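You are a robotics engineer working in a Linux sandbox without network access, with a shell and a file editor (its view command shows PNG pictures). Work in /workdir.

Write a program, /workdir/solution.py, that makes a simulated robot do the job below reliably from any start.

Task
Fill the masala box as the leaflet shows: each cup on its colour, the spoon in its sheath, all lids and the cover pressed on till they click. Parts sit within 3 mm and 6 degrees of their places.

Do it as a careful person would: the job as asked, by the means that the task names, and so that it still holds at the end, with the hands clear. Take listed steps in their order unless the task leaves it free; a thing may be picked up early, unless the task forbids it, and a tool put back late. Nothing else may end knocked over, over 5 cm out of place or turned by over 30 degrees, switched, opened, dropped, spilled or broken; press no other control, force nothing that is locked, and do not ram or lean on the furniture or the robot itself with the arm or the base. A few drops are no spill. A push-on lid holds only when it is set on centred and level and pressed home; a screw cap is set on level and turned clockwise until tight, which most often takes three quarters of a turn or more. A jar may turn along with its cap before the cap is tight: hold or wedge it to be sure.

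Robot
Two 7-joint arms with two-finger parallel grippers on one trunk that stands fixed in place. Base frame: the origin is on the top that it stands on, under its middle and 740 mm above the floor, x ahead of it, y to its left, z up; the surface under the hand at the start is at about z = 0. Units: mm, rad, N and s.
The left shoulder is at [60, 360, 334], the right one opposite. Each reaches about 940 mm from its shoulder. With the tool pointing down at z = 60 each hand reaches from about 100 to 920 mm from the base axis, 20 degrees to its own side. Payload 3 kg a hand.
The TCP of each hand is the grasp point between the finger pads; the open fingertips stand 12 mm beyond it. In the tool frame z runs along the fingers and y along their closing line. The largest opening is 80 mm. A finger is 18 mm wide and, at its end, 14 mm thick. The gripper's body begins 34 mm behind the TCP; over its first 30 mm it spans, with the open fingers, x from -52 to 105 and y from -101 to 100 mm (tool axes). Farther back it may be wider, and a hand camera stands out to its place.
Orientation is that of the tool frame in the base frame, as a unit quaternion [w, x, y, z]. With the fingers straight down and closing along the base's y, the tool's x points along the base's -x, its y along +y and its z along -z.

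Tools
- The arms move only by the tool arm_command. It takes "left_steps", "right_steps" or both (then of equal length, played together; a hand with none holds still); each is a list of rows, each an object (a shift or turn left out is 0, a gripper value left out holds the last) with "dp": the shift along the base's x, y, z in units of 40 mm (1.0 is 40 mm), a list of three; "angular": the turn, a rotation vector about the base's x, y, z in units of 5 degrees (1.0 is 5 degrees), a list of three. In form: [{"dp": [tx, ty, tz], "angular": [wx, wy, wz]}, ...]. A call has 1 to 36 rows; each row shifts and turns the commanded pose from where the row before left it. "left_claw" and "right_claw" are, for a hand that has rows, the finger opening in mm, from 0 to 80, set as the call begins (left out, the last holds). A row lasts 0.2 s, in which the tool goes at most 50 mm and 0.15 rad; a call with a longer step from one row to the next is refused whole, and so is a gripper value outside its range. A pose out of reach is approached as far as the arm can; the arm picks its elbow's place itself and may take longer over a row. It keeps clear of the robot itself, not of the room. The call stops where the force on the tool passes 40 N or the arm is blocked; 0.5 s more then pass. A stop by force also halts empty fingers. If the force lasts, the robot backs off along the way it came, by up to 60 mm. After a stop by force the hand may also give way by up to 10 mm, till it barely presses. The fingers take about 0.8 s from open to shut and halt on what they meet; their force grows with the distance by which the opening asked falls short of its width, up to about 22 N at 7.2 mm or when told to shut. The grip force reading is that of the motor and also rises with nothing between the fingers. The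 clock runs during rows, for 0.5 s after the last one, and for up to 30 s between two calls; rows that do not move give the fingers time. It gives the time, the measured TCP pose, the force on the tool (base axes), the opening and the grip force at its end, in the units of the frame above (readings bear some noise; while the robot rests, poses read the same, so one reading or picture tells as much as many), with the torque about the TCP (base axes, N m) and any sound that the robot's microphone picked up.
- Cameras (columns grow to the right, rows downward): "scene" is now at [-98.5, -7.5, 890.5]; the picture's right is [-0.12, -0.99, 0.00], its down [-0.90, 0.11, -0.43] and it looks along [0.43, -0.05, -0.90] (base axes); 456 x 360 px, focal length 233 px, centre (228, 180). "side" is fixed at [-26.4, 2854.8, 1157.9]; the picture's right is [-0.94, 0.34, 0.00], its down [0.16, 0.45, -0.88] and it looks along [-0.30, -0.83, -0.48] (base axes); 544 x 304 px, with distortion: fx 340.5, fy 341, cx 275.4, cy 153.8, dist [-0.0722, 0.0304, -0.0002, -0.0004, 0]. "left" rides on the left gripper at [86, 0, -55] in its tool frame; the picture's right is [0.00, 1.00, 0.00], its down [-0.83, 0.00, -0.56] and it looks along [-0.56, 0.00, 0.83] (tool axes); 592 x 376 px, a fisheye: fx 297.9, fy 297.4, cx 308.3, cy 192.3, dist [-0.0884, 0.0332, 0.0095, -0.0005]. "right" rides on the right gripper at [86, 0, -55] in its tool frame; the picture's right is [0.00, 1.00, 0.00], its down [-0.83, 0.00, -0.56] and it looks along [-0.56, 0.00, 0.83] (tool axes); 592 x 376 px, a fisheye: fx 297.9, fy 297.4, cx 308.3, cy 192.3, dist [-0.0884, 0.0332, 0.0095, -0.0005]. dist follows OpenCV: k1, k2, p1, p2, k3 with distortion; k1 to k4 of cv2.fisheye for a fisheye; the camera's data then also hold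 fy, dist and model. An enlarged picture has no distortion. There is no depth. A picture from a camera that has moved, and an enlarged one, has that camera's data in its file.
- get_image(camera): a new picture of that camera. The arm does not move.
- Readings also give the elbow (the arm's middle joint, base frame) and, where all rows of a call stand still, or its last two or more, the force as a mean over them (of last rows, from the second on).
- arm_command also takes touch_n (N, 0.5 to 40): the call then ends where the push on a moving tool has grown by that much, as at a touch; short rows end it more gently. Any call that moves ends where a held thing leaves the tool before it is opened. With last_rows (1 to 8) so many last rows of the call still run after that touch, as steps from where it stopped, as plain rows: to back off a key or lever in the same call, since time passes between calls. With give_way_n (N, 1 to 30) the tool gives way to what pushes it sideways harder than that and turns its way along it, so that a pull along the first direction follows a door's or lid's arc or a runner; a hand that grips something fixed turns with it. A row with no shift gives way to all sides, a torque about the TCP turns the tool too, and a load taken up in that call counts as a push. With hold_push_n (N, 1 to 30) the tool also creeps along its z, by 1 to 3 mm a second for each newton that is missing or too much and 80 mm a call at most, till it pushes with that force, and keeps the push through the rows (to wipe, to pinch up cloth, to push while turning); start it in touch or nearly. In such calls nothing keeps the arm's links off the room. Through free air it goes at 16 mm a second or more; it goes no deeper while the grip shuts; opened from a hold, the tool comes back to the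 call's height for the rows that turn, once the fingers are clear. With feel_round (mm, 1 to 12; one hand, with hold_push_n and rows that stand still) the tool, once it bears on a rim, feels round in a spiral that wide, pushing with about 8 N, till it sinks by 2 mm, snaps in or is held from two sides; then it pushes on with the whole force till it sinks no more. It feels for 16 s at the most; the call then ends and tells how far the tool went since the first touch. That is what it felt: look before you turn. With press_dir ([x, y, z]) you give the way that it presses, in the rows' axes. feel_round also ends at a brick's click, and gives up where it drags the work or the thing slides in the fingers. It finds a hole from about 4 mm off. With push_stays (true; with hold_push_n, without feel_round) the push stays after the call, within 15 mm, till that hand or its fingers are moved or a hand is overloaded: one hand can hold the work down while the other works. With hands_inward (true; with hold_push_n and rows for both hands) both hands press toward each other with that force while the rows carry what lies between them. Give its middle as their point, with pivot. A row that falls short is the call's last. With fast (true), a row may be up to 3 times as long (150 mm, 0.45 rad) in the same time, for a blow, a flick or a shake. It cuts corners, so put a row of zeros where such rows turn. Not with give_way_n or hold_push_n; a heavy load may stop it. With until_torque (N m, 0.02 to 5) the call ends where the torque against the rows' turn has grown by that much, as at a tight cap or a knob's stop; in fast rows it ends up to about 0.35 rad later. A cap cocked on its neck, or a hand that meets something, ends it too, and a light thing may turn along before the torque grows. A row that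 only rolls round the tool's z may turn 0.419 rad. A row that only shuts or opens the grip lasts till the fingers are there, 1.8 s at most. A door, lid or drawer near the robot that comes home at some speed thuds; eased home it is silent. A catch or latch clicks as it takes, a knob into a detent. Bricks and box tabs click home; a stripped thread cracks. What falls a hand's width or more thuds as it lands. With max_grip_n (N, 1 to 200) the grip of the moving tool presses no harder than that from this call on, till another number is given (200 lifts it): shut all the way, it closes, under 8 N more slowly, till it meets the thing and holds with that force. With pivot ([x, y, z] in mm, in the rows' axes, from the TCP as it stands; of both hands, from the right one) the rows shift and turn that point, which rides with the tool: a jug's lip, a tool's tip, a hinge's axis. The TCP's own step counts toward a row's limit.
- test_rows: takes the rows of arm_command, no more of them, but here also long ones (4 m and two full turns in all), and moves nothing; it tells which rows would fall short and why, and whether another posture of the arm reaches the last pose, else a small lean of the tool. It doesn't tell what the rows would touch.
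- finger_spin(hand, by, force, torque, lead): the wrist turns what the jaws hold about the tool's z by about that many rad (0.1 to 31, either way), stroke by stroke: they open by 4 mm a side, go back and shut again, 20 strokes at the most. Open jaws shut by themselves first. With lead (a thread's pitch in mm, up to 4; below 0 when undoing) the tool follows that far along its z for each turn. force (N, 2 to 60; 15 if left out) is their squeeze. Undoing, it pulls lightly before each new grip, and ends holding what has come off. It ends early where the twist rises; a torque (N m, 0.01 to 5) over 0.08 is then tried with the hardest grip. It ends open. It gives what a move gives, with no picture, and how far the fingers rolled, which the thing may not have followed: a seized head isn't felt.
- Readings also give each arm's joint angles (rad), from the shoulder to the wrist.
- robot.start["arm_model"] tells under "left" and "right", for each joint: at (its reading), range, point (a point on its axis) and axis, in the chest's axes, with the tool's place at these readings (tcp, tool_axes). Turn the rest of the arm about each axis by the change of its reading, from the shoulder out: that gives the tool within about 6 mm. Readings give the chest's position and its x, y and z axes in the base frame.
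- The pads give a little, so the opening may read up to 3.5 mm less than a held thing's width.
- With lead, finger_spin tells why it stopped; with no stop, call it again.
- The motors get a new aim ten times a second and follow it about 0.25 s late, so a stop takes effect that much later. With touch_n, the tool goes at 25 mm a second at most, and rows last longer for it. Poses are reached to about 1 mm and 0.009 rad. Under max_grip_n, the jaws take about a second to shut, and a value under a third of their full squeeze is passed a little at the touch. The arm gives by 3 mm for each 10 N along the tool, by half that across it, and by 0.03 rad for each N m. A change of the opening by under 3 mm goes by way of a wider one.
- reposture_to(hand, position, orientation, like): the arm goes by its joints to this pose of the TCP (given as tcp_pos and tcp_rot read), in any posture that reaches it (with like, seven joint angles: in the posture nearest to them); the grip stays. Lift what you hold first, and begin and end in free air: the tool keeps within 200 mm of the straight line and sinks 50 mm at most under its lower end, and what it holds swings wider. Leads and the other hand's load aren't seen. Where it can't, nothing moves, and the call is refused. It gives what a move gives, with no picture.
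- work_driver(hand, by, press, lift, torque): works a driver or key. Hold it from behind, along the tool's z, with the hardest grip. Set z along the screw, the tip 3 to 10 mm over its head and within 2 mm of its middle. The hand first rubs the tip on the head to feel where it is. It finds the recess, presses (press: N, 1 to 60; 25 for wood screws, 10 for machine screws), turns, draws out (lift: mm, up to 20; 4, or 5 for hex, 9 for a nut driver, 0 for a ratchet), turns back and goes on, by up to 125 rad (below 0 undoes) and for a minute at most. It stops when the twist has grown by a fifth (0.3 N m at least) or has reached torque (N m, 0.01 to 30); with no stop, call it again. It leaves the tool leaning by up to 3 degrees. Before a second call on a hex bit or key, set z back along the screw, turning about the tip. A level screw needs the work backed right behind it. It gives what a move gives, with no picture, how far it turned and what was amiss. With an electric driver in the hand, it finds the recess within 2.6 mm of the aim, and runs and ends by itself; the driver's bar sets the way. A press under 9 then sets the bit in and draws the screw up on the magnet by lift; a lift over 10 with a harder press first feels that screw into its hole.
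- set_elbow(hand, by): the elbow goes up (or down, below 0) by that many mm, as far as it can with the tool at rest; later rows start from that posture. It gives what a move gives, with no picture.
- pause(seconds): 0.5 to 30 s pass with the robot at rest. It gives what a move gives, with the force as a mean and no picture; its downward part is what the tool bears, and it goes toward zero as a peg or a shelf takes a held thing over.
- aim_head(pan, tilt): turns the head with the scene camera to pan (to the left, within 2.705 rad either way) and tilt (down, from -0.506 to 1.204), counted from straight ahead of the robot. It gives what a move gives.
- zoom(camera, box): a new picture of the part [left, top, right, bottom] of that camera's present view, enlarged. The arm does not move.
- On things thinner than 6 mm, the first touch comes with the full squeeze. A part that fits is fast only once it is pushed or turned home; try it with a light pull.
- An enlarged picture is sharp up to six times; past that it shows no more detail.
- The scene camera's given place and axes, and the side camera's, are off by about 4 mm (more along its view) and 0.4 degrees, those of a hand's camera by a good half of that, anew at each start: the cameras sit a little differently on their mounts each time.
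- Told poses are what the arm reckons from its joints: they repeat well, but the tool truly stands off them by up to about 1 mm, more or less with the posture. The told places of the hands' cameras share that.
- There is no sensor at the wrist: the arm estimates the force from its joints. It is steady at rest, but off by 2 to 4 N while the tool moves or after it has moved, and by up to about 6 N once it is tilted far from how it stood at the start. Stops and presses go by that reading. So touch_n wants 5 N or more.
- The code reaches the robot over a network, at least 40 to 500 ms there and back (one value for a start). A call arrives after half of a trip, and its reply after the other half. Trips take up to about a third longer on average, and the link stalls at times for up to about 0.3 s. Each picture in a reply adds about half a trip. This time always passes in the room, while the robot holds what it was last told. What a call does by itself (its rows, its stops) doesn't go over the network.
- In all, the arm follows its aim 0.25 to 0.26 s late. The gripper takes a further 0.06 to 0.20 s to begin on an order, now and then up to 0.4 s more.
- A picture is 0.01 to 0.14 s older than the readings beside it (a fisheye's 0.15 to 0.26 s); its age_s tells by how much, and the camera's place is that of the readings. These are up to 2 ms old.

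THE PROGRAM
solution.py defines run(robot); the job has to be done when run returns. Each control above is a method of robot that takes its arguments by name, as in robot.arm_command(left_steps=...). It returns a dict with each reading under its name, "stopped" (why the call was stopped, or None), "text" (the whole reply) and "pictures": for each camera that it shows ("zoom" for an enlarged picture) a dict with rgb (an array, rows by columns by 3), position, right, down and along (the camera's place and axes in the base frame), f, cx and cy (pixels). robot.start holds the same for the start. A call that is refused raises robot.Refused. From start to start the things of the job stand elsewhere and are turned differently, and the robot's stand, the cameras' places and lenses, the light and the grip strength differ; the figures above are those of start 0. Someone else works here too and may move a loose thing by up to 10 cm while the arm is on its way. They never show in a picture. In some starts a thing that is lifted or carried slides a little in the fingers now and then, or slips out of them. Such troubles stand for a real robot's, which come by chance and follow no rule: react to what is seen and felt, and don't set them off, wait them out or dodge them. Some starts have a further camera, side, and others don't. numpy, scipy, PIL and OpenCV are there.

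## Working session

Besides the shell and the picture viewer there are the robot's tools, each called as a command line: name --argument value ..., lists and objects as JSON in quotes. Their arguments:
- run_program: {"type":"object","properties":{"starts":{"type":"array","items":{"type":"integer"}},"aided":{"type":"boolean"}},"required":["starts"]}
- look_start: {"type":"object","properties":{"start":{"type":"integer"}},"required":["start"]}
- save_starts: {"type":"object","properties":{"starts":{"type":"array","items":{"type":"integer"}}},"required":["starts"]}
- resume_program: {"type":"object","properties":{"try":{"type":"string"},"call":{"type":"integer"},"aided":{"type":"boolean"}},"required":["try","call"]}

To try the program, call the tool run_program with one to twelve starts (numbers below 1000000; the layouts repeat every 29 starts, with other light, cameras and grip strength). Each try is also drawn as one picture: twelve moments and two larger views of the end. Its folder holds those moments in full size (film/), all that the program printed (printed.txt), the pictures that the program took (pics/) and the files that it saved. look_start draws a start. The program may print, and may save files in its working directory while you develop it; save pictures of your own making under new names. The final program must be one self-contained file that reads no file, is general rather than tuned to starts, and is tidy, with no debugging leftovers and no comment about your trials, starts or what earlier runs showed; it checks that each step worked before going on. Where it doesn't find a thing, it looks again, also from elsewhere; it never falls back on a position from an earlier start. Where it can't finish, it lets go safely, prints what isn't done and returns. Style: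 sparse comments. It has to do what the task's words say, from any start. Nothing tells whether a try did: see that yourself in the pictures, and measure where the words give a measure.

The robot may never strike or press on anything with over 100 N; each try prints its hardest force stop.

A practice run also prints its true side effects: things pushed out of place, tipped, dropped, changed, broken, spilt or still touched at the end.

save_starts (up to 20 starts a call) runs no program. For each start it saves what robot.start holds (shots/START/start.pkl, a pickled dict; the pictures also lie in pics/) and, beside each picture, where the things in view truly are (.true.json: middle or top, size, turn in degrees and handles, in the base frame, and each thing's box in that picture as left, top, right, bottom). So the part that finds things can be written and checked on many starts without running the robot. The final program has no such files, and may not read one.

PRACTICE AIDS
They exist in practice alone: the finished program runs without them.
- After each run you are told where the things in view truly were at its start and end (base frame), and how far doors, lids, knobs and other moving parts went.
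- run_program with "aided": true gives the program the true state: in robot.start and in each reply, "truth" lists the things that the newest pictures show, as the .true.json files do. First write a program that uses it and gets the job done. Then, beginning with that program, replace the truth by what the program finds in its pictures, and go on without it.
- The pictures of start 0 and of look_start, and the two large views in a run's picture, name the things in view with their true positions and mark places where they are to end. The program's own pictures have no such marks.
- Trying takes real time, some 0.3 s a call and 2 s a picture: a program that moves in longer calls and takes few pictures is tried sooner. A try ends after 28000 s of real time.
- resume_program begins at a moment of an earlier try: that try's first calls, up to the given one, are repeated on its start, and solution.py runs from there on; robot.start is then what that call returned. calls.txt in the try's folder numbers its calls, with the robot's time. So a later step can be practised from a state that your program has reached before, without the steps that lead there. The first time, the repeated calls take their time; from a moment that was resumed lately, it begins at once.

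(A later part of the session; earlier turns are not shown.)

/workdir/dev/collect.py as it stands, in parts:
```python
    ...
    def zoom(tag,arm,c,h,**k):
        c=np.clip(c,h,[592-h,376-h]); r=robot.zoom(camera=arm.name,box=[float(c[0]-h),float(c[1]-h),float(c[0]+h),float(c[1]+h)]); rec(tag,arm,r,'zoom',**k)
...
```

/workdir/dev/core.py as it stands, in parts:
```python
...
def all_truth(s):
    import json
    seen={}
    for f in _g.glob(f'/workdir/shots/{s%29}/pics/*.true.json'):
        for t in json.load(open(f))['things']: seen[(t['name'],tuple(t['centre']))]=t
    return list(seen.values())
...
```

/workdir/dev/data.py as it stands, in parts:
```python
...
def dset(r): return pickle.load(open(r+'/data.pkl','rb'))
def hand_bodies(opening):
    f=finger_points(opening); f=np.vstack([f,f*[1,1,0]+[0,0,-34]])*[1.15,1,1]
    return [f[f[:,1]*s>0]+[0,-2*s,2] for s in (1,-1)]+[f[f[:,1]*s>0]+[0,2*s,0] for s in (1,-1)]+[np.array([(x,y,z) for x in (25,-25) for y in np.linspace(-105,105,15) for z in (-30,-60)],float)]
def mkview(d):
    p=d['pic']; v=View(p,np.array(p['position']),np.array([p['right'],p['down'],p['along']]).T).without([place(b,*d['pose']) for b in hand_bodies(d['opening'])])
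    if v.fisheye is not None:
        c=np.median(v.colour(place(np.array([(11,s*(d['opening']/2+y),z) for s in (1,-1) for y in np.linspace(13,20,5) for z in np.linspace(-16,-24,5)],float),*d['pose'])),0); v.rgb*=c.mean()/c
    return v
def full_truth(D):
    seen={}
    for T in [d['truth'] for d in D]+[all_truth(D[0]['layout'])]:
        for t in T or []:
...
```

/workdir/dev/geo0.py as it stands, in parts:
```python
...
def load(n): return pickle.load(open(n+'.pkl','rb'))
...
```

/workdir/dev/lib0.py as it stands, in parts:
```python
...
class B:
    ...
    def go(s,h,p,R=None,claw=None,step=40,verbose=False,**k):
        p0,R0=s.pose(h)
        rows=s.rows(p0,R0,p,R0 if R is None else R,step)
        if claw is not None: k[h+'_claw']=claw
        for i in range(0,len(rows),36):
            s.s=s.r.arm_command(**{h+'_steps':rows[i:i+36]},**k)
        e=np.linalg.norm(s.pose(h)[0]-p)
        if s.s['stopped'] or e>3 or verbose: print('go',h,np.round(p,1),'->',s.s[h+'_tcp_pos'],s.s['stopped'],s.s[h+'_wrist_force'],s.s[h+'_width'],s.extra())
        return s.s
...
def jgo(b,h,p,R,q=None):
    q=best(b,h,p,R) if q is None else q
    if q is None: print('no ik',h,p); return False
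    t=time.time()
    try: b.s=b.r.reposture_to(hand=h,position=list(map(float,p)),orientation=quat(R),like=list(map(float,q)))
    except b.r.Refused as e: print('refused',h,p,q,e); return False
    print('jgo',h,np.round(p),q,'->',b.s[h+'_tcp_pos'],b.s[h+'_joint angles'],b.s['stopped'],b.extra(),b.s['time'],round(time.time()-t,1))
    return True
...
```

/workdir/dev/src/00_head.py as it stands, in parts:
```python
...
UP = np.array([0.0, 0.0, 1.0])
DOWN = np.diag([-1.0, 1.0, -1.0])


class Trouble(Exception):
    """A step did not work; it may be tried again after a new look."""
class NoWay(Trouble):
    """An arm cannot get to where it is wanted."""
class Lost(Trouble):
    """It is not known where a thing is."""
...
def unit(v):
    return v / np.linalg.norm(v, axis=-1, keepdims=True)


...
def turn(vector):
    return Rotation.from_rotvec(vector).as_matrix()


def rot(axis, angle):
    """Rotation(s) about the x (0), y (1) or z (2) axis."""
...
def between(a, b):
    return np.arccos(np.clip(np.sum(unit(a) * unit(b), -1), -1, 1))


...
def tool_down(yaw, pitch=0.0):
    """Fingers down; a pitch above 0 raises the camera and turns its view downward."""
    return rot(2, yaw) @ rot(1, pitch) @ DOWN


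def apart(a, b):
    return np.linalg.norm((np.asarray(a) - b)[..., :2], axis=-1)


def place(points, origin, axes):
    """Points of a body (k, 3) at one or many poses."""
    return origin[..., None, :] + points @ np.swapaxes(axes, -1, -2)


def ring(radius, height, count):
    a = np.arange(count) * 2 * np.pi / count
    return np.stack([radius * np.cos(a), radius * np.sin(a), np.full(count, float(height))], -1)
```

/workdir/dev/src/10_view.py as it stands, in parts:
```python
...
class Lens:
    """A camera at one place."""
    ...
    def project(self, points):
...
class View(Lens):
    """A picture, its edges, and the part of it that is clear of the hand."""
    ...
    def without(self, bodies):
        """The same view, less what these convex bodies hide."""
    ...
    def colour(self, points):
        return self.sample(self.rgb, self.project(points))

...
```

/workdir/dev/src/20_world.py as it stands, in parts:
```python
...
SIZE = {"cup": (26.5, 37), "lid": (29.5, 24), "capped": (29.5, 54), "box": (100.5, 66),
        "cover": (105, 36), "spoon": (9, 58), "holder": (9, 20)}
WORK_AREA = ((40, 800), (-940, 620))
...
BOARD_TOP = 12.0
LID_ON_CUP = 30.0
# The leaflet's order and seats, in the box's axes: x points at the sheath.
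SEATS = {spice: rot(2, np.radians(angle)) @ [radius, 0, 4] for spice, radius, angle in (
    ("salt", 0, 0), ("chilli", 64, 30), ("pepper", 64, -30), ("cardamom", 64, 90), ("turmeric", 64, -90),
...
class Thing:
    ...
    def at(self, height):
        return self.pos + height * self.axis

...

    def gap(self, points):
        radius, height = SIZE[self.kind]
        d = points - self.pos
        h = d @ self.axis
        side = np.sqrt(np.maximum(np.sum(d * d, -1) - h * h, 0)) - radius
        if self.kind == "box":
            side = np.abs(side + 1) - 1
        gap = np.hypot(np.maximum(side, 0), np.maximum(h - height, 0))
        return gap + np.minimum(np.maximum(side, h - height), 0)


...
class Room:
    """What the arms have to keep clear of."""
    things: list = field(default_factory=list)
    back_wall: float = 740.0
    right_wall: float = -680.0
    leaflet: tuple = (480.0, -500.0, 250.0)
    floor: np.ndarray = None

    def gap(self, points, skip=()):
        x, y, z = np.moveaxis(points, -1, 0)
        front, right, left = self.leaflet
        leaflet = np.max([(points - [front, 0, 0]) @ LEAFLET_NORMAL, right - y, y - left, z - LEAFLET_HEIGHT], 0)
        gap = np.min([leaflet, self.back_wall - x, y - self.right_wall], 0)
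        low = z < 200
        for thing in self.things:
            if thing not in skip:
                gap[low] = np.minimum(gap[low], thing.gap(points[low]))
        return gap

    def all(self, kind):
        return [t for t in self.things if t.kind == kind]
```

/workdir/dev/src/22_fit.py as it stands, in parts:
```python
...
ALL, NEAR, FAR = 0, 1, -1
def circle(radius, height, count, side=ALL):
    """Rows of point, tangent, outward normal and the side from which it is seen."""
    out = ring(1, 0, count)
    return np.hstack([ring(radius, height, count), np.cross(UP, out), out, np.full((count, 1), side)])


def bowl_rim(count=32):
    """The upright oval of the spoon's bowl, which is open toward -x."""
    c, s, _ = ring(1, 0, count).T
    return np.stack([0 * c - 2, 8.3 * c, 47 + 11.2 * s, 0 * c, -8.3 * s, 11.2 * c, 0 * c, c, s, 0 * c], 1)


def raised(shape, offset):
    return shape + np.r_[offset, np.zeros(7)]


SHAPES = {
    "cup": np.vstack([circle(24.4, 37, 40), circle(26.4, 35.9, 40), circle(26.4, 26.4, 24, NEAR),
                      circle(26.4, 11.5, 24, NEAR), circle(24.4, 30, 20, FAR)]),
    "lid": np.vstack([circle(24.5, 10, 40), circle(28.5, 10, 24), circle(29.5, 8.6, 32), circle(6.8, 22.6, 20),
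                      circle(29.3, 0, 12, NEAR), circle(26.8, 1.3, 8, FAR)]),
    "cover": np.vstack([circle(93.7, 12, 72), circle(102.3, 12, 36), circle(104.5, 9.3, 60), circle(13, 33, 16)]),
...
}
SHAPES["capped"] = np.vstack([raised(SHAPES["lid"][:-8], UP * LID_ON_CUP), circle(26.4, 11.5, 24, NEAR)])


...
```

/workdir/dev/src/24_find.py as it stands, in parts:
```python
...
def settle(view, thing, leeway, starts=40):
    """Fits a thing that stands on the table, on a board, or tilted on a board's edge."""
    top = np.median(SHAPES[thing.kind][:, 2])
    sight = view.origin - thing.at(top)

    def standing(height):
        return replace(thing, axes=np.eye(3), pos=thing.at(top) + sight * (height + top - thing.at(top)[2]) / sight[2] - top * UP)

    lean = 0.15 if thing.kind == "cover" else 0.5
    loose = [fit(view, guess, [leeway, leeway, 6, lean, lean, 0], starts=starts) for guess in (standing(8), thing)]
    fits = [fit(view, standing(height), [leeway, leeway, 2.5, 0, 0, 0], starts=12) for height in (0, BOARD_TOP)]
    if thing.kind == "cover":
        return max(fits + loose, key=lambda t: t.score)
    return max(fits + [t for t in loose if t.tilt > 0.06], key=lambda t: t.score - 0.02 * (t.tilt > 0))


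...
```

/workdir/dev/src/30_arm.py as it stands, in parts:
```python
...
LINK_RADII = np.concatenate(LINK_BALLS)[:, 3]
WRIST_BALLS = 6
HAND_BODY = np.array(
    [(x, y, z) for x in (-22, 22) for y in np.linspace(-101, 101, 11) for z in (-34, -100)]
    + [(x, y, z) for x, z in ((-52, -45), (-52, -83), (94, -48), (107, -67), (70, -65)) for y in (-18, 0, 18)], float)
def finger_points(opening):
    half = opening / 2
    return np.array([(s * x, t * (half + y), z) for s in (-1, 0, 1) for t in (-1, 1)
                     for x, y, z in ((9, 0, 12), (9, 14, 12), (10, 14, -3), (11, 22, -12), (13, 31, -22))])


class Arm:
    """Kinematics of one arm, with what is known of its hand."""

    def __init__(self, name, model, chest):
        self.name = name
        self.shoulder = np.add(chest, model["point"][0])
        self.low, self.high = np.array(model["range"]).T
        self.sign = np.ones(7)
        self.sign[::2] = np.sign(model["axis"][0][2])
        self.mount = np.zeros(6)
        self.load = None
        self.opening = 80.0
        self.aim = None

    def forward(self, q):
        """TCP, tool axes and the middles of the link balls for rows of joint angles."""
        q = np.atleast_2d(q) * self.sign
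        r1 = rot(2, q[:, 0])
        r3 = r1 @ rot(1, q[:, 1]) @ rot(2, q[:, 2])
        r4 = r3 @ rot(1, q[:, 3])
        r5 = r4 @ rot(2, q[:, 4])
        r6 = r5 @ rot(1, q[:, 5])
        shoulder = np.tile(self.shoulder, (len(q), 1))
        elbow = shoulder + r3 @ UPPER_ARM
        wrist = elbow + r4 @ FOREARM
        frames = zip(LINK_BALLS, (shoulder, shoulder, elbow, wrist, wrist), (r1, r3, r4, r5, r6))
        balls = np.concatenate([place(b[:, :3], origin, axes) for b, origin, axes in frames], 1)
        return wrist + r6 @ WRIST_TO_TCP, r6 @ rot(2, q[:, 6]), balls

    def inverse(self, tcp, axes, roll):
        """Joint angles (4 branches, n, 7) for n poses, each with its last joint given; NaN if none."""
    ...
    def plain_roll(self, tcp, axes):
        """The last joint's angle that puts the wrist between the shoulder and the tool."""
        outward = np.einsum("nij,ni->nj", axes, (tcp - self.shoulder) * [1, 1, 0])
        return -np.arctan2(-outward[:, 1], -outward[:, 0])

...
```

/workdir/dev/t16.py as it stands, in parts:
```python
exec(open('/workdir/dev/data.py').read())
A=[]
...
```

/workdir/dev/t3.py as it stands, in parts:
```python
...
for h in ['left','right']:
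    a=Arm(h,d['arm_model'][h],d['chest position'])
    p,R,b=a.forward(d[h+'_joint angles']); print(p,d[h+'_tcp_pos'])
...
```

View /workdir/dev/a.png

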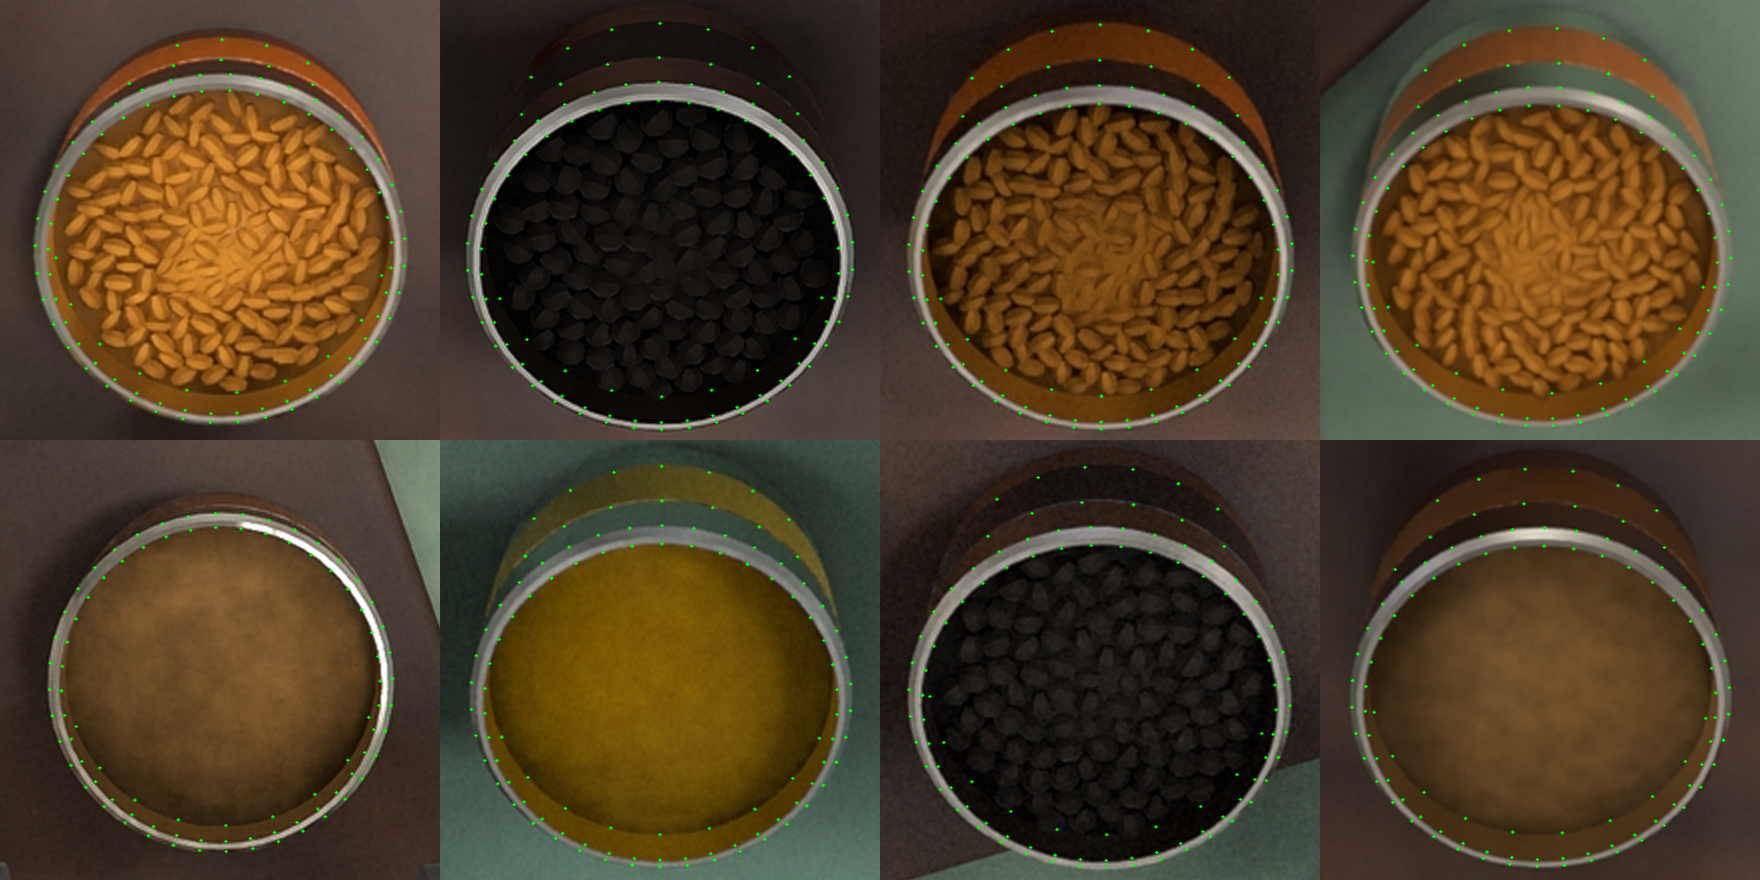

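```bash
cd /workdir; python - <<'E'
p='dev/src/22_fit.py'; s=open(p).read()
s=s.replace('''circle(24.4, 37, 40), circle(26.4, 35.9, 40), circle(26.4, 26.4, 24, NEAR),
                      circle(26.4, 11.5, 24, NEAR), circle(24.4, 30, 20, FAR)''','''circle(24.6, 37, 40), circle(26.5, 35.8, 40), circle(26.5, 26.4, 24, NEAR),
                      circle(26.6, 11.5, 24, NEAR), circle(24.6, 30, 20, FAR)''')
s=s.replace('circle(6.8, 22.6, 20)','circle(6.7, 23, 20)').replace('circle(29.3, 0, 12, NEAR)','circle(29.5, 0, 12, NEAR)')
s=s.replace('''SHAPES["capped"] = np.vstack([raised(SHAPES["lid"][:-8], UP * LID_ON_CUP), circle(26.4, 11.5, 24, NEAR)])
''','''SHAPES["cup wall"] = np.vstack([circle(26.6, 11.5, 24, NEAR), circle(26.3, 0.7, 24, NEAR)])
SHAPES["capped"] = np.vstack([raised(SHAPES["lid"][:-8], UP * LID_ON_CUP), SHAPES["cup wall"]])


def spoon_shape(view, spoon):
    """The bowl's rim, the handle's tip, and the handle's sides as this camera sees them."""
    sight = (view.origin - spoon.at(20)) @ spoon.axes
    side = unit(np.cross(UP, sight))
    flanks = [np.r_[s * 4 * side + height * UP, UP, s * side, ALL] for s in (1, -1) for height in np.linspace(1, 25, 13)]
    tip = circle(3.9, 0.3, 32, NEAR)
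    return np.vstack([bowl_rim(), flanks, tip, tip])
''')
open(p,'w').write(s)

p='dev/src/20_world.py'; s=open(p).read()
s=s.replace('back_wall: float = 740.0','back_wall: float = 670.0').replace('right_wall: float = -680.0','right_wall: float = -670.0')
s=s.replace('"holder": (9, 20)}','"holder": (9, 20), "spot": (0, 0)}')
s=s.replace('LID_ON_CUP = 30.0\n','LID_ON_CUP = 30.0\nCOVER_ON_BOX = 57.0\n')
s=s.replace('''    def gap(self, points):
        radius, height = SIZE[self.kind]''','''    def carried(self, origin, axes):
        """A thing given in these axes, as the base sees it."""
        return replace(self, pos=origin + axes @ self.pos, axes=axes @ self.axes)

    def seen_from(self, origin, axes):
        return replace(self, pos=(self.pos - origin) @ axes, axes=axes.T @ self.axes)

    def hull(self):
        radius, height = SIZE[self.kind]
        shoulder = height - {"lid": 14, "capped": 14, "cover": 24}.get(self.kind, 0)
        foot = 4.5 if self.kind == "spoon" else radius + 0.5
        return place(np.vstack([ring(foot, 0, 16), ring(radius + 0.5, shoulder, 16), ring(8, height, 8)]), self.pos, self.axes)

    def gap(self, points):
        radius, height = SIZE[self.kind]''')
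open(p,'w').write(s)

p='dev/src/24_find.py'; s=open(p).read()
s=s.replace('[leeway, leeway, 2.5, 0, 0, 0], starts=12)','[leeway, leeway, 1.2, 0, 0, 0], starts=12)')
open(p,'w').write(s)

p='dev/src/30_arm.py'; s=open(p).read()
s=s.replace('''        self.mount = np.zeros(6)
        self.load = None
        self.opening = 80.0
        self.aim = None
''','''        self.mount = None
        self.load = None
        self.opening = 80.0
        self.rest = None
''')
s=s.replace('''

class Arm:''','''

def hand_bodies(opening):
    """Convex bodies round the fingers and the palm."""
    fingers = finger_points(opening)
    fingers = np.vstack([fingers, fingers * [1, 1, 0] - 34 * UP]) * [1.15, 1, 1]
    palm = np.array([(x, y, z) for x in (25, -25) for y in np.linspace(-105, 105, 15) for z in (-30, -60)], float)
    return [palm] + [np.vstack([fingers[s * fingers[:, 1] > 0] + [0, s * y, 1] for y in (-0.5, 2)]) for s in (1, -1)]


class Arm:''')
open(p,'w').write(s)
E
cat > dev/src/40_rig.py <<'E'
# ---------------------------------------------------------------- moving

REST = np.array([330.0, 520.0, 520.0])


@dataclass
class Approach:
    """The tool's way from free air, through a gate, to where it works."""
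    axes: np.ndarray
    start: np.ndarray
    gate: np.ndarray
    end: np.ndarray
    cost: float = 0.0


def pose_only(axes, tcp, cost=0.0):
    return Approach(axes, tcp, tcp, tcp, cost)


class Rig:
    """Moves the arms without touching the room."""

    def __init__(self, robot, room):
        self.robot, self.room, self.state = robot, room, robot.start
        self.arms = [Arm(name, robot.start["arm_model"][name], robot.start["chest position"])
                     for name in ("left", "right")]
        self.random = np.random.default_rng(0)
        for arm, side in zip(self.arms, (1, -1)):
            tcp, axes = REST[None] * [1, side, 1], tool_down([0.0])
            options = arm.inverse(tcp, axes, arm.plain_roll(tcp, axes))[:, 0]
            arm.rest = min(options[arm.slack(options) > 0.1], key=lambda q: abs(q[2]) + abs(q[4]))

    def read(self, arm, what):
        return np.array(self.state[f"{arm.name}_{what}"])

    def pose(self, arm):
        return self.read(arm, "tcp_pos"), Rotation.from_quat(np.roll(self.read(arm, "tcp_rot"), -1)).as_matrix()

    def joints(self, arm):
        return self.read(arm, "joint angles")

    def other(self, arm):
        return self.arms[arm is self.arms[0]]

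    def gaps(self, arm, q, other_q, opening, load=None, skip=()):
        """For rows of joint angles: the distances to the room and to the robot itself."""
        tcp, axes, balls = arm.forward(q)
        body = HAND_BODY if load is None else np.vstack([HAND_BODY, load.hull()])
        hand = place(np.vstack([body, finger_points(opening)]), tcp, axes)
        points = np.concatenate([balls[:, 4:], hand], 1)
        radii = np.concatenate([LINK_RADII[4:], np.zeros(hand.shape[1])])
        room = np.minimum((self.room.gap(points, skip) - radii).min(1), hand[:, :len(body), 2].min(1) - BOARD_TOP)
        far = len(LINK_RADII) - 4 - WRIST_BALLS
        own = np.minimum(self.column_gap(points[:, far:], arm.shoulder, 68) - radii[far:],
                         self.ball_gap(points[:, far:], balls[:, :3], LINK_RADII[:3]) - radii[far:]).min(1)
        other = self.other(arm)
        other_tcp, other_axes, other_balls = other.forward(other_q)
        other_hand = place(np.array([(0, -70, -55), (0, 70, -55), (0, 0, -25), (80, 0, -55)]), other_tcp, other_axes)
        rest = np.min([
            self.ball_gap(points, np.concatenate([other_balls, other_hand], 1), np.r_[LINK_RADII, [55] * 4]) - 20,
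            self.column_gap(points, other.shoulder, 75), self.column_gap(points, np.array([-10, 0, 950]), 65)], 0)
        return room, np.minimum(own, (rest - radii).min(1))

    @staticmethod
    def column_gap(points, top, radius):
        return np.hypot(apart(points, top), np.maximum(points[..., 2] - top[2], 0)) - radius

    @staticmethod
    def ball_gap(points, middles, radii):
        return np.min([np.linalg.norm(points - middles[:, None, k], axis=-1) - r for k, r in enumerate(radii)], 0)

    def postures(self, arm, approaches, opening, skip=(), nearness=0.4, enough=4):
        """The feasible approaches as (cost, approach, joint angles at its start), best first."""
        spread = np.radians(np.arange(-180, 180, 10))
        which = np.repeat(np.arange(len(approaches)), len(spread))
        axes, start, gate, end, cost = (np.array([getattr(a, k) for a in approaches], float)[which]
                                        for k in ("axes", "start", "gate", "end", "cost"))
        roll = arm.plain_roll(end, axes) + np.tile(spread, len(approaches))
        q = np.array([arm.inverse(tcp, axes, roll) for tcp in (start, gate, end)])
        slack, sweep = arm.slack(q).min(0), np.ptp(q, axis=0)
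        branch, i = np.nonzero((slack > 0.07) & (sweep[..., 3:].max(-1) < 0.8))
        q, slack, sweep = q[:, branch, i], slack[branch, i], sweep[branch, i]
        cost = (cost[i] + 5 * np.maximum(0.3 - slack, 0) + 0.6 * np.abs(q[2, :, 2]) + 0.4 * np.abs(q[2, :, 4])
                + 0.5 * sweep.max(1, initial=0) + nearness * np.abs(q[0] - self.joints(arm)).max(1, initial=0))
        found, other_q = {}, self.other(arm).rest
        for batch in np.array_split(np.argsort(cost), max(1, len(cost) // 60)):
            if not len(batch) or (len(found) >= enough and cost[batch[0]] > min(f[0] for f in found.values())):
                break
            room, own = np.minimum(self.gaps(arm, q[0, batch], other_q, opening, arm.load, skip),
                                   self.gaps(arm, q[2, batch], other_q, opening, None, skip))
            total = cost[batch] + 0.15 * np.maximum(20 - room, 0) + 0.15 * np.maximum(42 - own, 0)
            for k in np.nonzero((room > 2) & (own > 27))[0]:
                n = which[i[batch[k]]]
                if total[k] < found.get(n, [np.inf])[0]:
                    found[n] = (total[k], approaches[n], q[0, batch[k]])
        return sorted(found.values(), key=lambda f: f[0])

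    def route(self, arm, goal):
        """Joint angles to pass through on a clear way to the goal, by a lazily checked road map."""
        start = self.joints(arm)
        gaps = partial(self.gaps, arm, other_q=self.joints(self.other(arm)), opening=arm.opening, load=arm.load)
        upright = arm.load.axes if arm.load else DOWN
        tcp, axes, _ = arm.forward([start, goal])
        room, own = gaps([start, goal])
        least_room, least_own = min(15, room.min() - 1), min(38, own.min() - 2)
        lowest = min(tcp[:, 2].min() - 15, 130)
        lean = 1.2 if arm.load is None else 0.3 if arm.load.kind == "cup" else 0.7
        lean = max(lean, between(axes @ upright[:, 2], UP).max() + 0.05)

        def fine(q):
            p, r, _ = arm.forward(q)
            a, b = gaps(q)
            return (a > least_room) & (b > least_own) & (p[:, 2] > lowest) & (between(r @ upright[:, 2], UP) < lean)

        def clear(a, b):
            return fine(np.linspace(a, b, int(np.abs(a - b).max() / 0.04) + 3)[1:-1]).all()

        if clear(start, goal):
            return [goal]
        n = 6000
        share = self.random.uniform(-0.1, 1.1, (n, 1))
        via = tcp[0] + share * (tcp[1] - tcp[0]) + self.random.normal(size=(n, 3)) * [70, 70, 50] + [15, 0, 25]
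        level = rot(2, self.random.uniform(-np.pi, np.pi, n)) @ upright.T
        nodes = arm.inverse(via, level, self.random.uniform(-np.pi, np.pi, n)).reshape(-1, 7)
        nodes = nodes[arm.slack(nodes) > 0.1]
        detour = np.linalg.norm(nodes - start, axis=1) + np.linalg.norm(nodes - goal, axis=1)
        nodes = nodes[np.argsort(detour * self.random.uniform(1, 1.5, len(nodes)))[:700]]
        nodes = np.vstack([start, goal, nodes[fine(nodes)][:350]])
        length = np.linalg.norm(nodes[:, None] - nodes, axis=-1)
        cost, passed = length + 0.25 * length ** 2 + 0.5, set()
        for _ in range(400):
            _, before = dijkstra(cost, indices=0, return_predecessors=True)
            if before[1] < 0:
                break
            way = [1]
            while way[0]:
                way.insert(0, before[way[0]])
            for a, b in zip(way, way[1:]):
                if (a, b) not in passed and not clear(nodes[a], nodes[b]):
                    cost[a, b] = cost[b, a] = 0
                    break
                passed.add((a, b))
            else:
                k, short = 0, []
                while way[k] != 1:
                    k = next(j for j in range(len(way) - 1, k, -1) if j == k + 1 or clear(nodes[way[k]], nodes[way[j]]))
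                    short.append(nodes[way[k]])
                return short
        raise NoWay(f"no clear way for the {arm.name} arm")

    def call(self, arm, control, **arguments):
        """Runs one of the robot's controls and makes sure that the hand still has its load."""
        try:
            self.state = getattr(self.robot, control)(**arguments)
        except self.robot.Refused as why:
            raise NoWay(f"{control} was refused: {why}")
        arm.opening = max(float(self.read(arm, "width")), 0.0)
        if arm.load and (arm.opening < 4 or "left the" in (self.state["stopped"] or "")):
            kind, arm.load = arm.load.kind, None
            raise Lost(f"the {kind} slipped out of the {arm.name} hand")
        return self.state

    def travel(self, arm, goal):
        if np.abs(goal - self.joints(arm)).max() < 0.02:
            return
        for q in self.route(arm, goal):
            tcp, axes, _ = arm.forward(q)
            orientation = np.roll(Rotation.from_matrix(axes[0]).as_quat(), 1)
            self.call(arm, "reposture_to", hand=arm.name, position=tcp[0].tolist(),
                      orientation=orientation.tolist(), like=q.tolist())
            if self.state["stopped"]:
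                raise Trouble(self.state["stopped"])

    def park(self, arm):
        if np.abs(arm.rest - self.joints(arm)).max() > 0.15:
            self.travel(arm, arm.rest)

    def rows(self, arm, legs, axes):
        """Rows from the tool's pose through (place, row length) pairs; the first leg also turns it."""
        here, now = self.pose(arm)
        spin, rows = Rotation.from_matrix(axes @ now.T).as_rotvec(), []
        for there, step in legs:
            n = int(max(1, np.ceil(np.linalg.norm(there - here) / step), np.ceil(np.linalg.norm(spin) / 0.1)))
            rows += [{"dp": ((there - here) / n / 40).tolist(), "angular": (np.degrees(spin) / n / 5).tolist()}] * n
            here, spin = there, np.zeros(3)
        return {f"{arm.name}_steps": rows}

    def reaches(self, arm, way):
        rows = self.rows(arm, [(way.gate, 25), (way.end, 25)], way.axes)
        return "every row is in reach" in self.robot.test_rows(**rows)["text"]

    def go(self, arm, approaches, skip=()):
        """Goes to the start of the best approach that the arm can follow."""
        self.park(self.other(arm))
        why = f"the {arm.name} arm cannot get there"
        for _, way, q in self.postures(arm, approaches, arm.opening, skip)[:6]:
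            try:
                self.travel(arm, q)
            except NoWay as trouble:
                why = trouble
                continue
            if way.end is way.start or self.reaches(arm, way):
                return way
        raise NoWay(why)

    def slide(self, arm, legs, axes=None, **options):
        """Straight moves; tells whether something stopped them."""
        self.call(arm, "arm_command", **self.rows(arm, legs, self.pose(arm)[1] if axes is None else axes), **options)
        return bool(self.state["stopped"]) or "hand out of reach" in self.state["text"]

    def stay(self, arm, rows=1, **options):
        self.call(arm, "arm_command", **{f"{arm.name}_steps": [{}] * rows}, **options)

    def grip(self, arm, opening, force=200):
        self.stay(arm, **{f"{arm.name}_claw": float(opening)}, max_grip_n=force)
        return arm.opening
E
cat > dev/src/50_eyes.py <<'E'
# ---------------------------------------------------------------- looking

CAMERA = np.array([86.0, 0.0, -55.0])


def outlooks(point, distance=350):
    """Poses in which the hand camera looks down on a point."""
    sight = rot(1, np.radians(-24)) @ UP
    axes = [(tool_down(yaw, np.radians(pitch)), cost) for pitch, cost in ((24, 0), (12, 0.5)) for yaw in YAWS]
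    return [pose_only(a, point - a @ (distance * sight + CAMERA), cost) for a, cost in axes]


class Eyes:
    """Takes pictures with the hand cameras."""

    def __init__(self, rig):
        self.rig, self.lenses, self.balance = rig, {}, {}
        for arm in rig.arms:
            picture, (tcp, axes) = rig.state["pictures"][arm.name], rig.pose(arm)
            origin, camera = self.told(picture)
            self.lenses[arm] = Lens(picture, (origin - tcp) @ axes, axes.T @ camera)
            self.balance[arm] = np.ones(3, np.float32)

    @staticmethod
    def told(picture):
        return np.array(picture["position"]), np.array([picture["right"], picture["down"], picture["along"]]).T

    def view(self, arm, picture):
        tcp, axes = self.rig.pose(arm)
        origin, camera = self.told(picture)
        if arm.mount is not None:
            origin, camera = origin + axes @ arm.mount[:3], turn(axes @ arm.mount[3:]) @ camera
        view = View(picture, origin, camera).without(place(body, tcp, axes) for body in hand_bodies(arm.opening))
        if view.fisheye is not None:
            shanks = [(11, s * (arm.opening / 2 + y), -z) for s in (1, -1) for y in range(13, 21) for z in range(16, 25)]
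            grey = np.median(view.colour(place(np.array(shanks), tcp, axes)), 0)
            self.balance[arm] = grey.mean() / grey
        view.rgb *= self.balance[arm]
        return view

    def past_load(self, arm, view):
        if arm.load is None or arm.load.kind == "cover":
            return view
        return view.without([arm.load.carried(*self.rig.pose(arm)).hull()])

    def wide(self, arm):
        self.rig.call(arm, "pause", seconds=0.5)
        return self.past_load(arm, self.view(arm, self.rig.robot.get_image(camera=arm.name)["pictures"][arm.name]))

    def close(self, arm, points):
        """An enlarged picture that takes in these points."""
        self.rig.call(arm, "pause", seconds=0.5)
        lens, (tcp, axes) = self.lenses[arm], self.rig.pose(arm)
        uv = lens.project((points - tcp) @ axes)
        half = np.clip(np.ptp(uv, axis=0).max() / 2 + 22, 60, lens.size.min() / 2)
        middle = np.clip((uv.min(0) + uv.max(0)) / 2, half, lens.size - half)
        box = np.clip(np.r_[middle - half, middle + half], 0, np.tile(lens.size, 2))
        return self.view(arm, self.rig.robot.zoom(camera=arm.name, box=box.tolist())["pictures"]["zoom"])
E
python - <<'E'
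p='/workdir/dev/src/00_head.py'; s=open(p).read()
s=s.replace('DOWN = np.diag([-1.0, 1.0, -1.0])\n','DOWN = np.diag([-1.0, 1.0, -1.0])\nYAWS = np.radians(np.arange(-180, 180, 20))\n'); open(p,'w').write(s)
p='/workdir/dev/data.py'; s=open(p).read()
a=s.index('def hand_bodies'); b=s.index('def mkview'); s=s[:a]+s[b:]; open(p,'w').write(s)
E
cat dev/t16.py; cat dev/t15.py | head -40; grep -l bowl dev/*.py
```

```text
exec(open('/workdir/dev/data.py').read())
A=[]
for r in RUNS:
    D=dset(r)
    for arm in ('left','right'):
        o=[]
        for d in D:
            if d['tag']!='survey' or d['arm']!=arm: continue
            v=mkview(d); P,rgb,seen=from_above(v,0,5); t=tint(rgb[seen]); g=t[(t[:,1]-t[:,0]>0.17)&(t[:,1]-t[:,0]<0.5)]
            b=t[(t[:,1]-t[:,0]<0)&(t[:,0]+t[:,1]>0.15)&(t[:,2]<4.7)]
            body=place(np.array([(11,s*(40+y),z) for s in (1,-1) for y in np.linspace(13,20,5) for z in np.linspace(-16,-24,5)],float),*d['pose'])
            o.append(np.r_[np.median(g,0),np.median(b,0),np.median(tint(v.colour(body)),0)])
        o=np.array(o); m=np.median(o,0); A.append(np.r_[m[:2],m[:2]-m[6:8],m[3:5]-m[6:8],m[3:5]-m[:2]]); print(r[-3:],arm[0],m,o.std(0)[[0,1,6,7]])
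print(np.mean(A,0),np.std(A,0))
exec(open('/workdir/dev/data.py').read())
ims=[]
for r,i in (('012_start125',-1),('012_start126',-2),('012_start127',3),('012_start119',9)):
    D=dset('/workdir/runs/'+r); T=full_truth(D); t=[t for t in truth_things(T) if t.kind in('cup','lid')][i]; print(r,t.kind,t.pos)
    for d in D:
        if d['tag']!='survey': continue
        v=mkview(d); ang=np.degrees(between(v.origin-t.pos,UP))
        if ang<55 and v.shows(t.at(10)):
            around=t.pos*[1,1,0]+ring(40,6,36); print('  ',d['aim'],round(ang),on_floor(v,t.pos,40),[round(float(apart(p,t.pos))) for p in ring_places(v,26,25,0.3,30)],tint(np.median(v.colour(around),0)))
            ims.append(cv2.resize(crop(v.rgb[...,::-1].astype('u1'),v.project(t.at(10)),60),None,fx=2,fy=2))
mont(ims,6)
dev/t12.py
```

```bash
cd /workdir; cat dev/t12.py; python - <<'E'
exec(open('/workdir/dev/core.py').read())
for s in range(29):
    T=all_truth(s); b=[t for t in T if t['name']=='masala box'][0]; c=[t for t in T if t['name']=='window cover']
    print(s,b['centre'][:2],b['yaw']+90,[(x['centre'],x['tilt']) for x in c],len(T))
E
```

```text
exec(open('/workdir/dev/data.py').read())
SE=[(0,0)]+[64*np.array([np.cos(a),np.sin(a)]) for a in np.radians([30,90,150,-150,-90,-30])]
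BOX=np.vstack([circle(100,66,90)]+[circle(25.3,4.3,24,middle=m) for m in SE]+[circle(8,22,12,middle=(85.3,0)),circle(5,22,12,middle=(85.3,0))])
HOLD=np.vstack([circle(9,20,32),circle(5.7,20,16)])
F=[];FH=[];ims=[]
for r in RUNS:
    D=dset(r); T=full_truth(D); b=[t for t in truth_things(T) if t.kind=='box'][0]
    for d in D:
        if d['tag'] in('zoom','roll') and d['thing'][0]=='box':
            v=mkview(d); t=fit(v,b,[8,8,8,.02,.02,.05],BOX); F.append((v,t))
            if d['tag']=='zoom': print(r[-3:],t.pos-b.pos,np.degrees(Rotation.from_matrix(t.axes@b.axes.T).as_rotvec()),'%.2f'%t.score); ims.append(crop(draw(v,t,BOX),v.project(t.at(30)),210))
        if d['tag']=='zoom' and d['thing'][0]=='spoon':
            v=mkview(d); t=fit(v,Thing('spoon',d['thing'][1]),[8,8,.1,0,0,0],HOLD); FH.append((v,t))
def heat(F,mids,r0,r1,h0,h1,k=2):
    R,H=np.meshgrid(np.arange(r0,r1,.1),np.arange(h1,h0,-.1)); acc=np.zeros(R.shape+(3,)); cnt=np.zeros(3)+1e-6
    for v,t in F:
      for m in mids:
        c=t.pos+t.axes[:,:2]@m
        for o in ring(1,0,12):
            o=t.axes@o; P=c+R[...,None]*o+H[...,None]*t.axis; s=unit(v.origin-P.mean((0,1))); f=s@o
            ch=2 if f>0.15 else 0 if f<-0.25 else 1
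            m_,_,cl=pull(v,P,np.broadcast_to(unit(np.cross(np.cross(t.axis,o),s)),P.shape),1.0); acc[...,ch]+=m_*cl; cnt[ch]+=cl.mean()
    im=cv2.resize((acc/cnt*300).clip(0,255).astype('u1'),None,fx=2,fy=2)
    for r in range(r0,r1,2): cv2.line(im,(int((r-r0)*20),0),(int((r-r0)*20),8),(255,255,255)); cv2.putText(im,str(r),(int((r-r0)*20),20),0,.35,(255,255,255))
    for h in range(h1,h0,-2): cv2.line(im,(0,int((h1-h)*20)),(8,int((h1-h)*20)),(255,255,255)); cv2.putText(im,str(h),(10,int((h1-h)*20)+4),0,.35,(255,255,255))
    return np.pad(im,((0,0),(0,10),(0,0)),constant_values=90)
out=[heat(F,[(0,0)],94,106,56,72),heat(F[::2],SE[1:],22,34,0,14),heat(F,[(85.3,0)],2,11,12,27),heat(FH,[(0,0)],2,11,-2,24)]
mont([np.vstack([np.hstack([np.pad(o,((0,520-o.shape[0]),(0,0),(0,0))) for o in out])]),ims[0],ims[5]],3)
# seat and sheath places
for nm,sh,m in [('sheath',BOX[-24:],(85.3,0))]+[('seat',circle(25.3,4.3,32,middle=m),m) for m in SE]:
    e=[]
    for v,t in F:
        u=fit(v,t,[2,2,0,0,0,0],sh,starts=8); e.append([*((u.pos-t.pos)@t.axes)[:2],u.score])
    print(nm,np.round(m,1),np.median(e,0),np.std(e,0))
# bowl
def bowl(off,w,h,zc,n=32):
    a=np.arange(n)*2*np.pi/n; z=np.zeros(n)
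    return np.stack([z+off,w*np.cos(a),zc+h*np.sin(a),z,-w*np.sin(a),h*np.cos(a),z,np.cos(a),np.sin(a),z],1)
res=[]
for off in np.arange(-3,3.1,.5):
  for w in (8,8.5,9):
    for h in (11,11.5,12,12.5):
      for top in (57,58,59):
        sc=[]
        for v,t in FH:
            P,ac,_=outline(v,bowl(off,w,h,top-h),t.pos,np.eye(3)); sc.append(pull(v,P,ac,2.0)[0].mean())
        res.append((np.mean(sc),off,w,h,top))
print(np.array(sorted(res)[::-1][:5]))
_,off,w,h,top=max(res)
for v,t in FH:
    ya=np.radians(np.arange(-180,180,4)); P,ac,_=outline(v,bowl(off,w,h,top-h),np.tile(t.pos,(len(ya),1)),rot(2,ya)); sc=pull(v,P,ac,2.0)[0].mean(1); print(int(np.degrees(ya[sc.argmax()])),'%.2f'%sc.max(),'%.2f'%t.score,end=' | ')
0 [401.0, -46.0] 8.0 [] 16
1 [399.0, -150.0] -11.0 [([449.0, -546.0, 29.0], 6)] 16
2 [363.0, -271.0] -1.0 [([482.0, -617.0, 29.0], 6)] 16
3 [349.0, -155.0] -81.0 [] 16
4 [397.0, -188.0] 0.0 [([389.0, -547.0, 30.0], 0)] 16
5 [407.0, -167.0] -5.0 [([418.0, -445.0, 30.0], 0)] 16
6 [372.0, -245.0] 0.0 [([502.0, -592.0, 30.0], 1)] 16
7 [339.0, -49.0] 181.0 [] 16
8 [391.0, -175.0] -6.0 [([431.0, -564.0, 30.0], 6)] 16
9 [381.0, -124.0] 2.0 [([442.0, -549.0, 29.0], 6)] 16
10 [372.0, -245.0] 0.0 [] 16
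11 [214.0, -20.0] 88.0 [([436.0, -404.0, 30.0], 0)] 16
12 [401.0, -172.0] -14.0 [([389.0, -462.0, 30.0], 0)] 16
13 [387.0, -192.0] 3.0 [([409.0, -571.0, 30.0], 0)] 16
14 [377.0, -273.0] 6.0 [] 16
15 [334.0, -256.0] 105.0 [] 16
16 [389.0, -159.0] 268.0 [([408.0, -475.0, 30.0], 0)] 16
17 [366.0, -117.0] 92.0 [([412.0, -407.0, 30.0], 0)] 16
18 [372.0, -245.0] 0.0 [([480.0, -610.0, 29.0], 6)] 16
19 [379.0, -142.0] -1.0 [([420.0, -438.0, 30.0], 0)] 16
20 [294.0, -45.0] 132.0 [] 16
21 [400.0, -158.0] 3.0 [([424.0, -494.0, 30.0], 0)] 16
22 [372.0, -245.0] 0.0 [] 16
23 [390.0, -72.0] 2.0 [] 16
24 [419.0, -226.0] 171.0 [] 16
25 [394.0, -231.0] -7.0 [([427.0, -621.0, 30.0], 0)] 16
26 [403.0, -164.0] -6.0 [([418.0, -445.0, 30.0], 0)] 16
27 [326.0, -191.0] -3.0 [([366.0, -589.0, 30.0], 0)] 16
28 [372.0, -145.0] 0.0 [([416.0, -420.0, 30.0], 0)] 16
```

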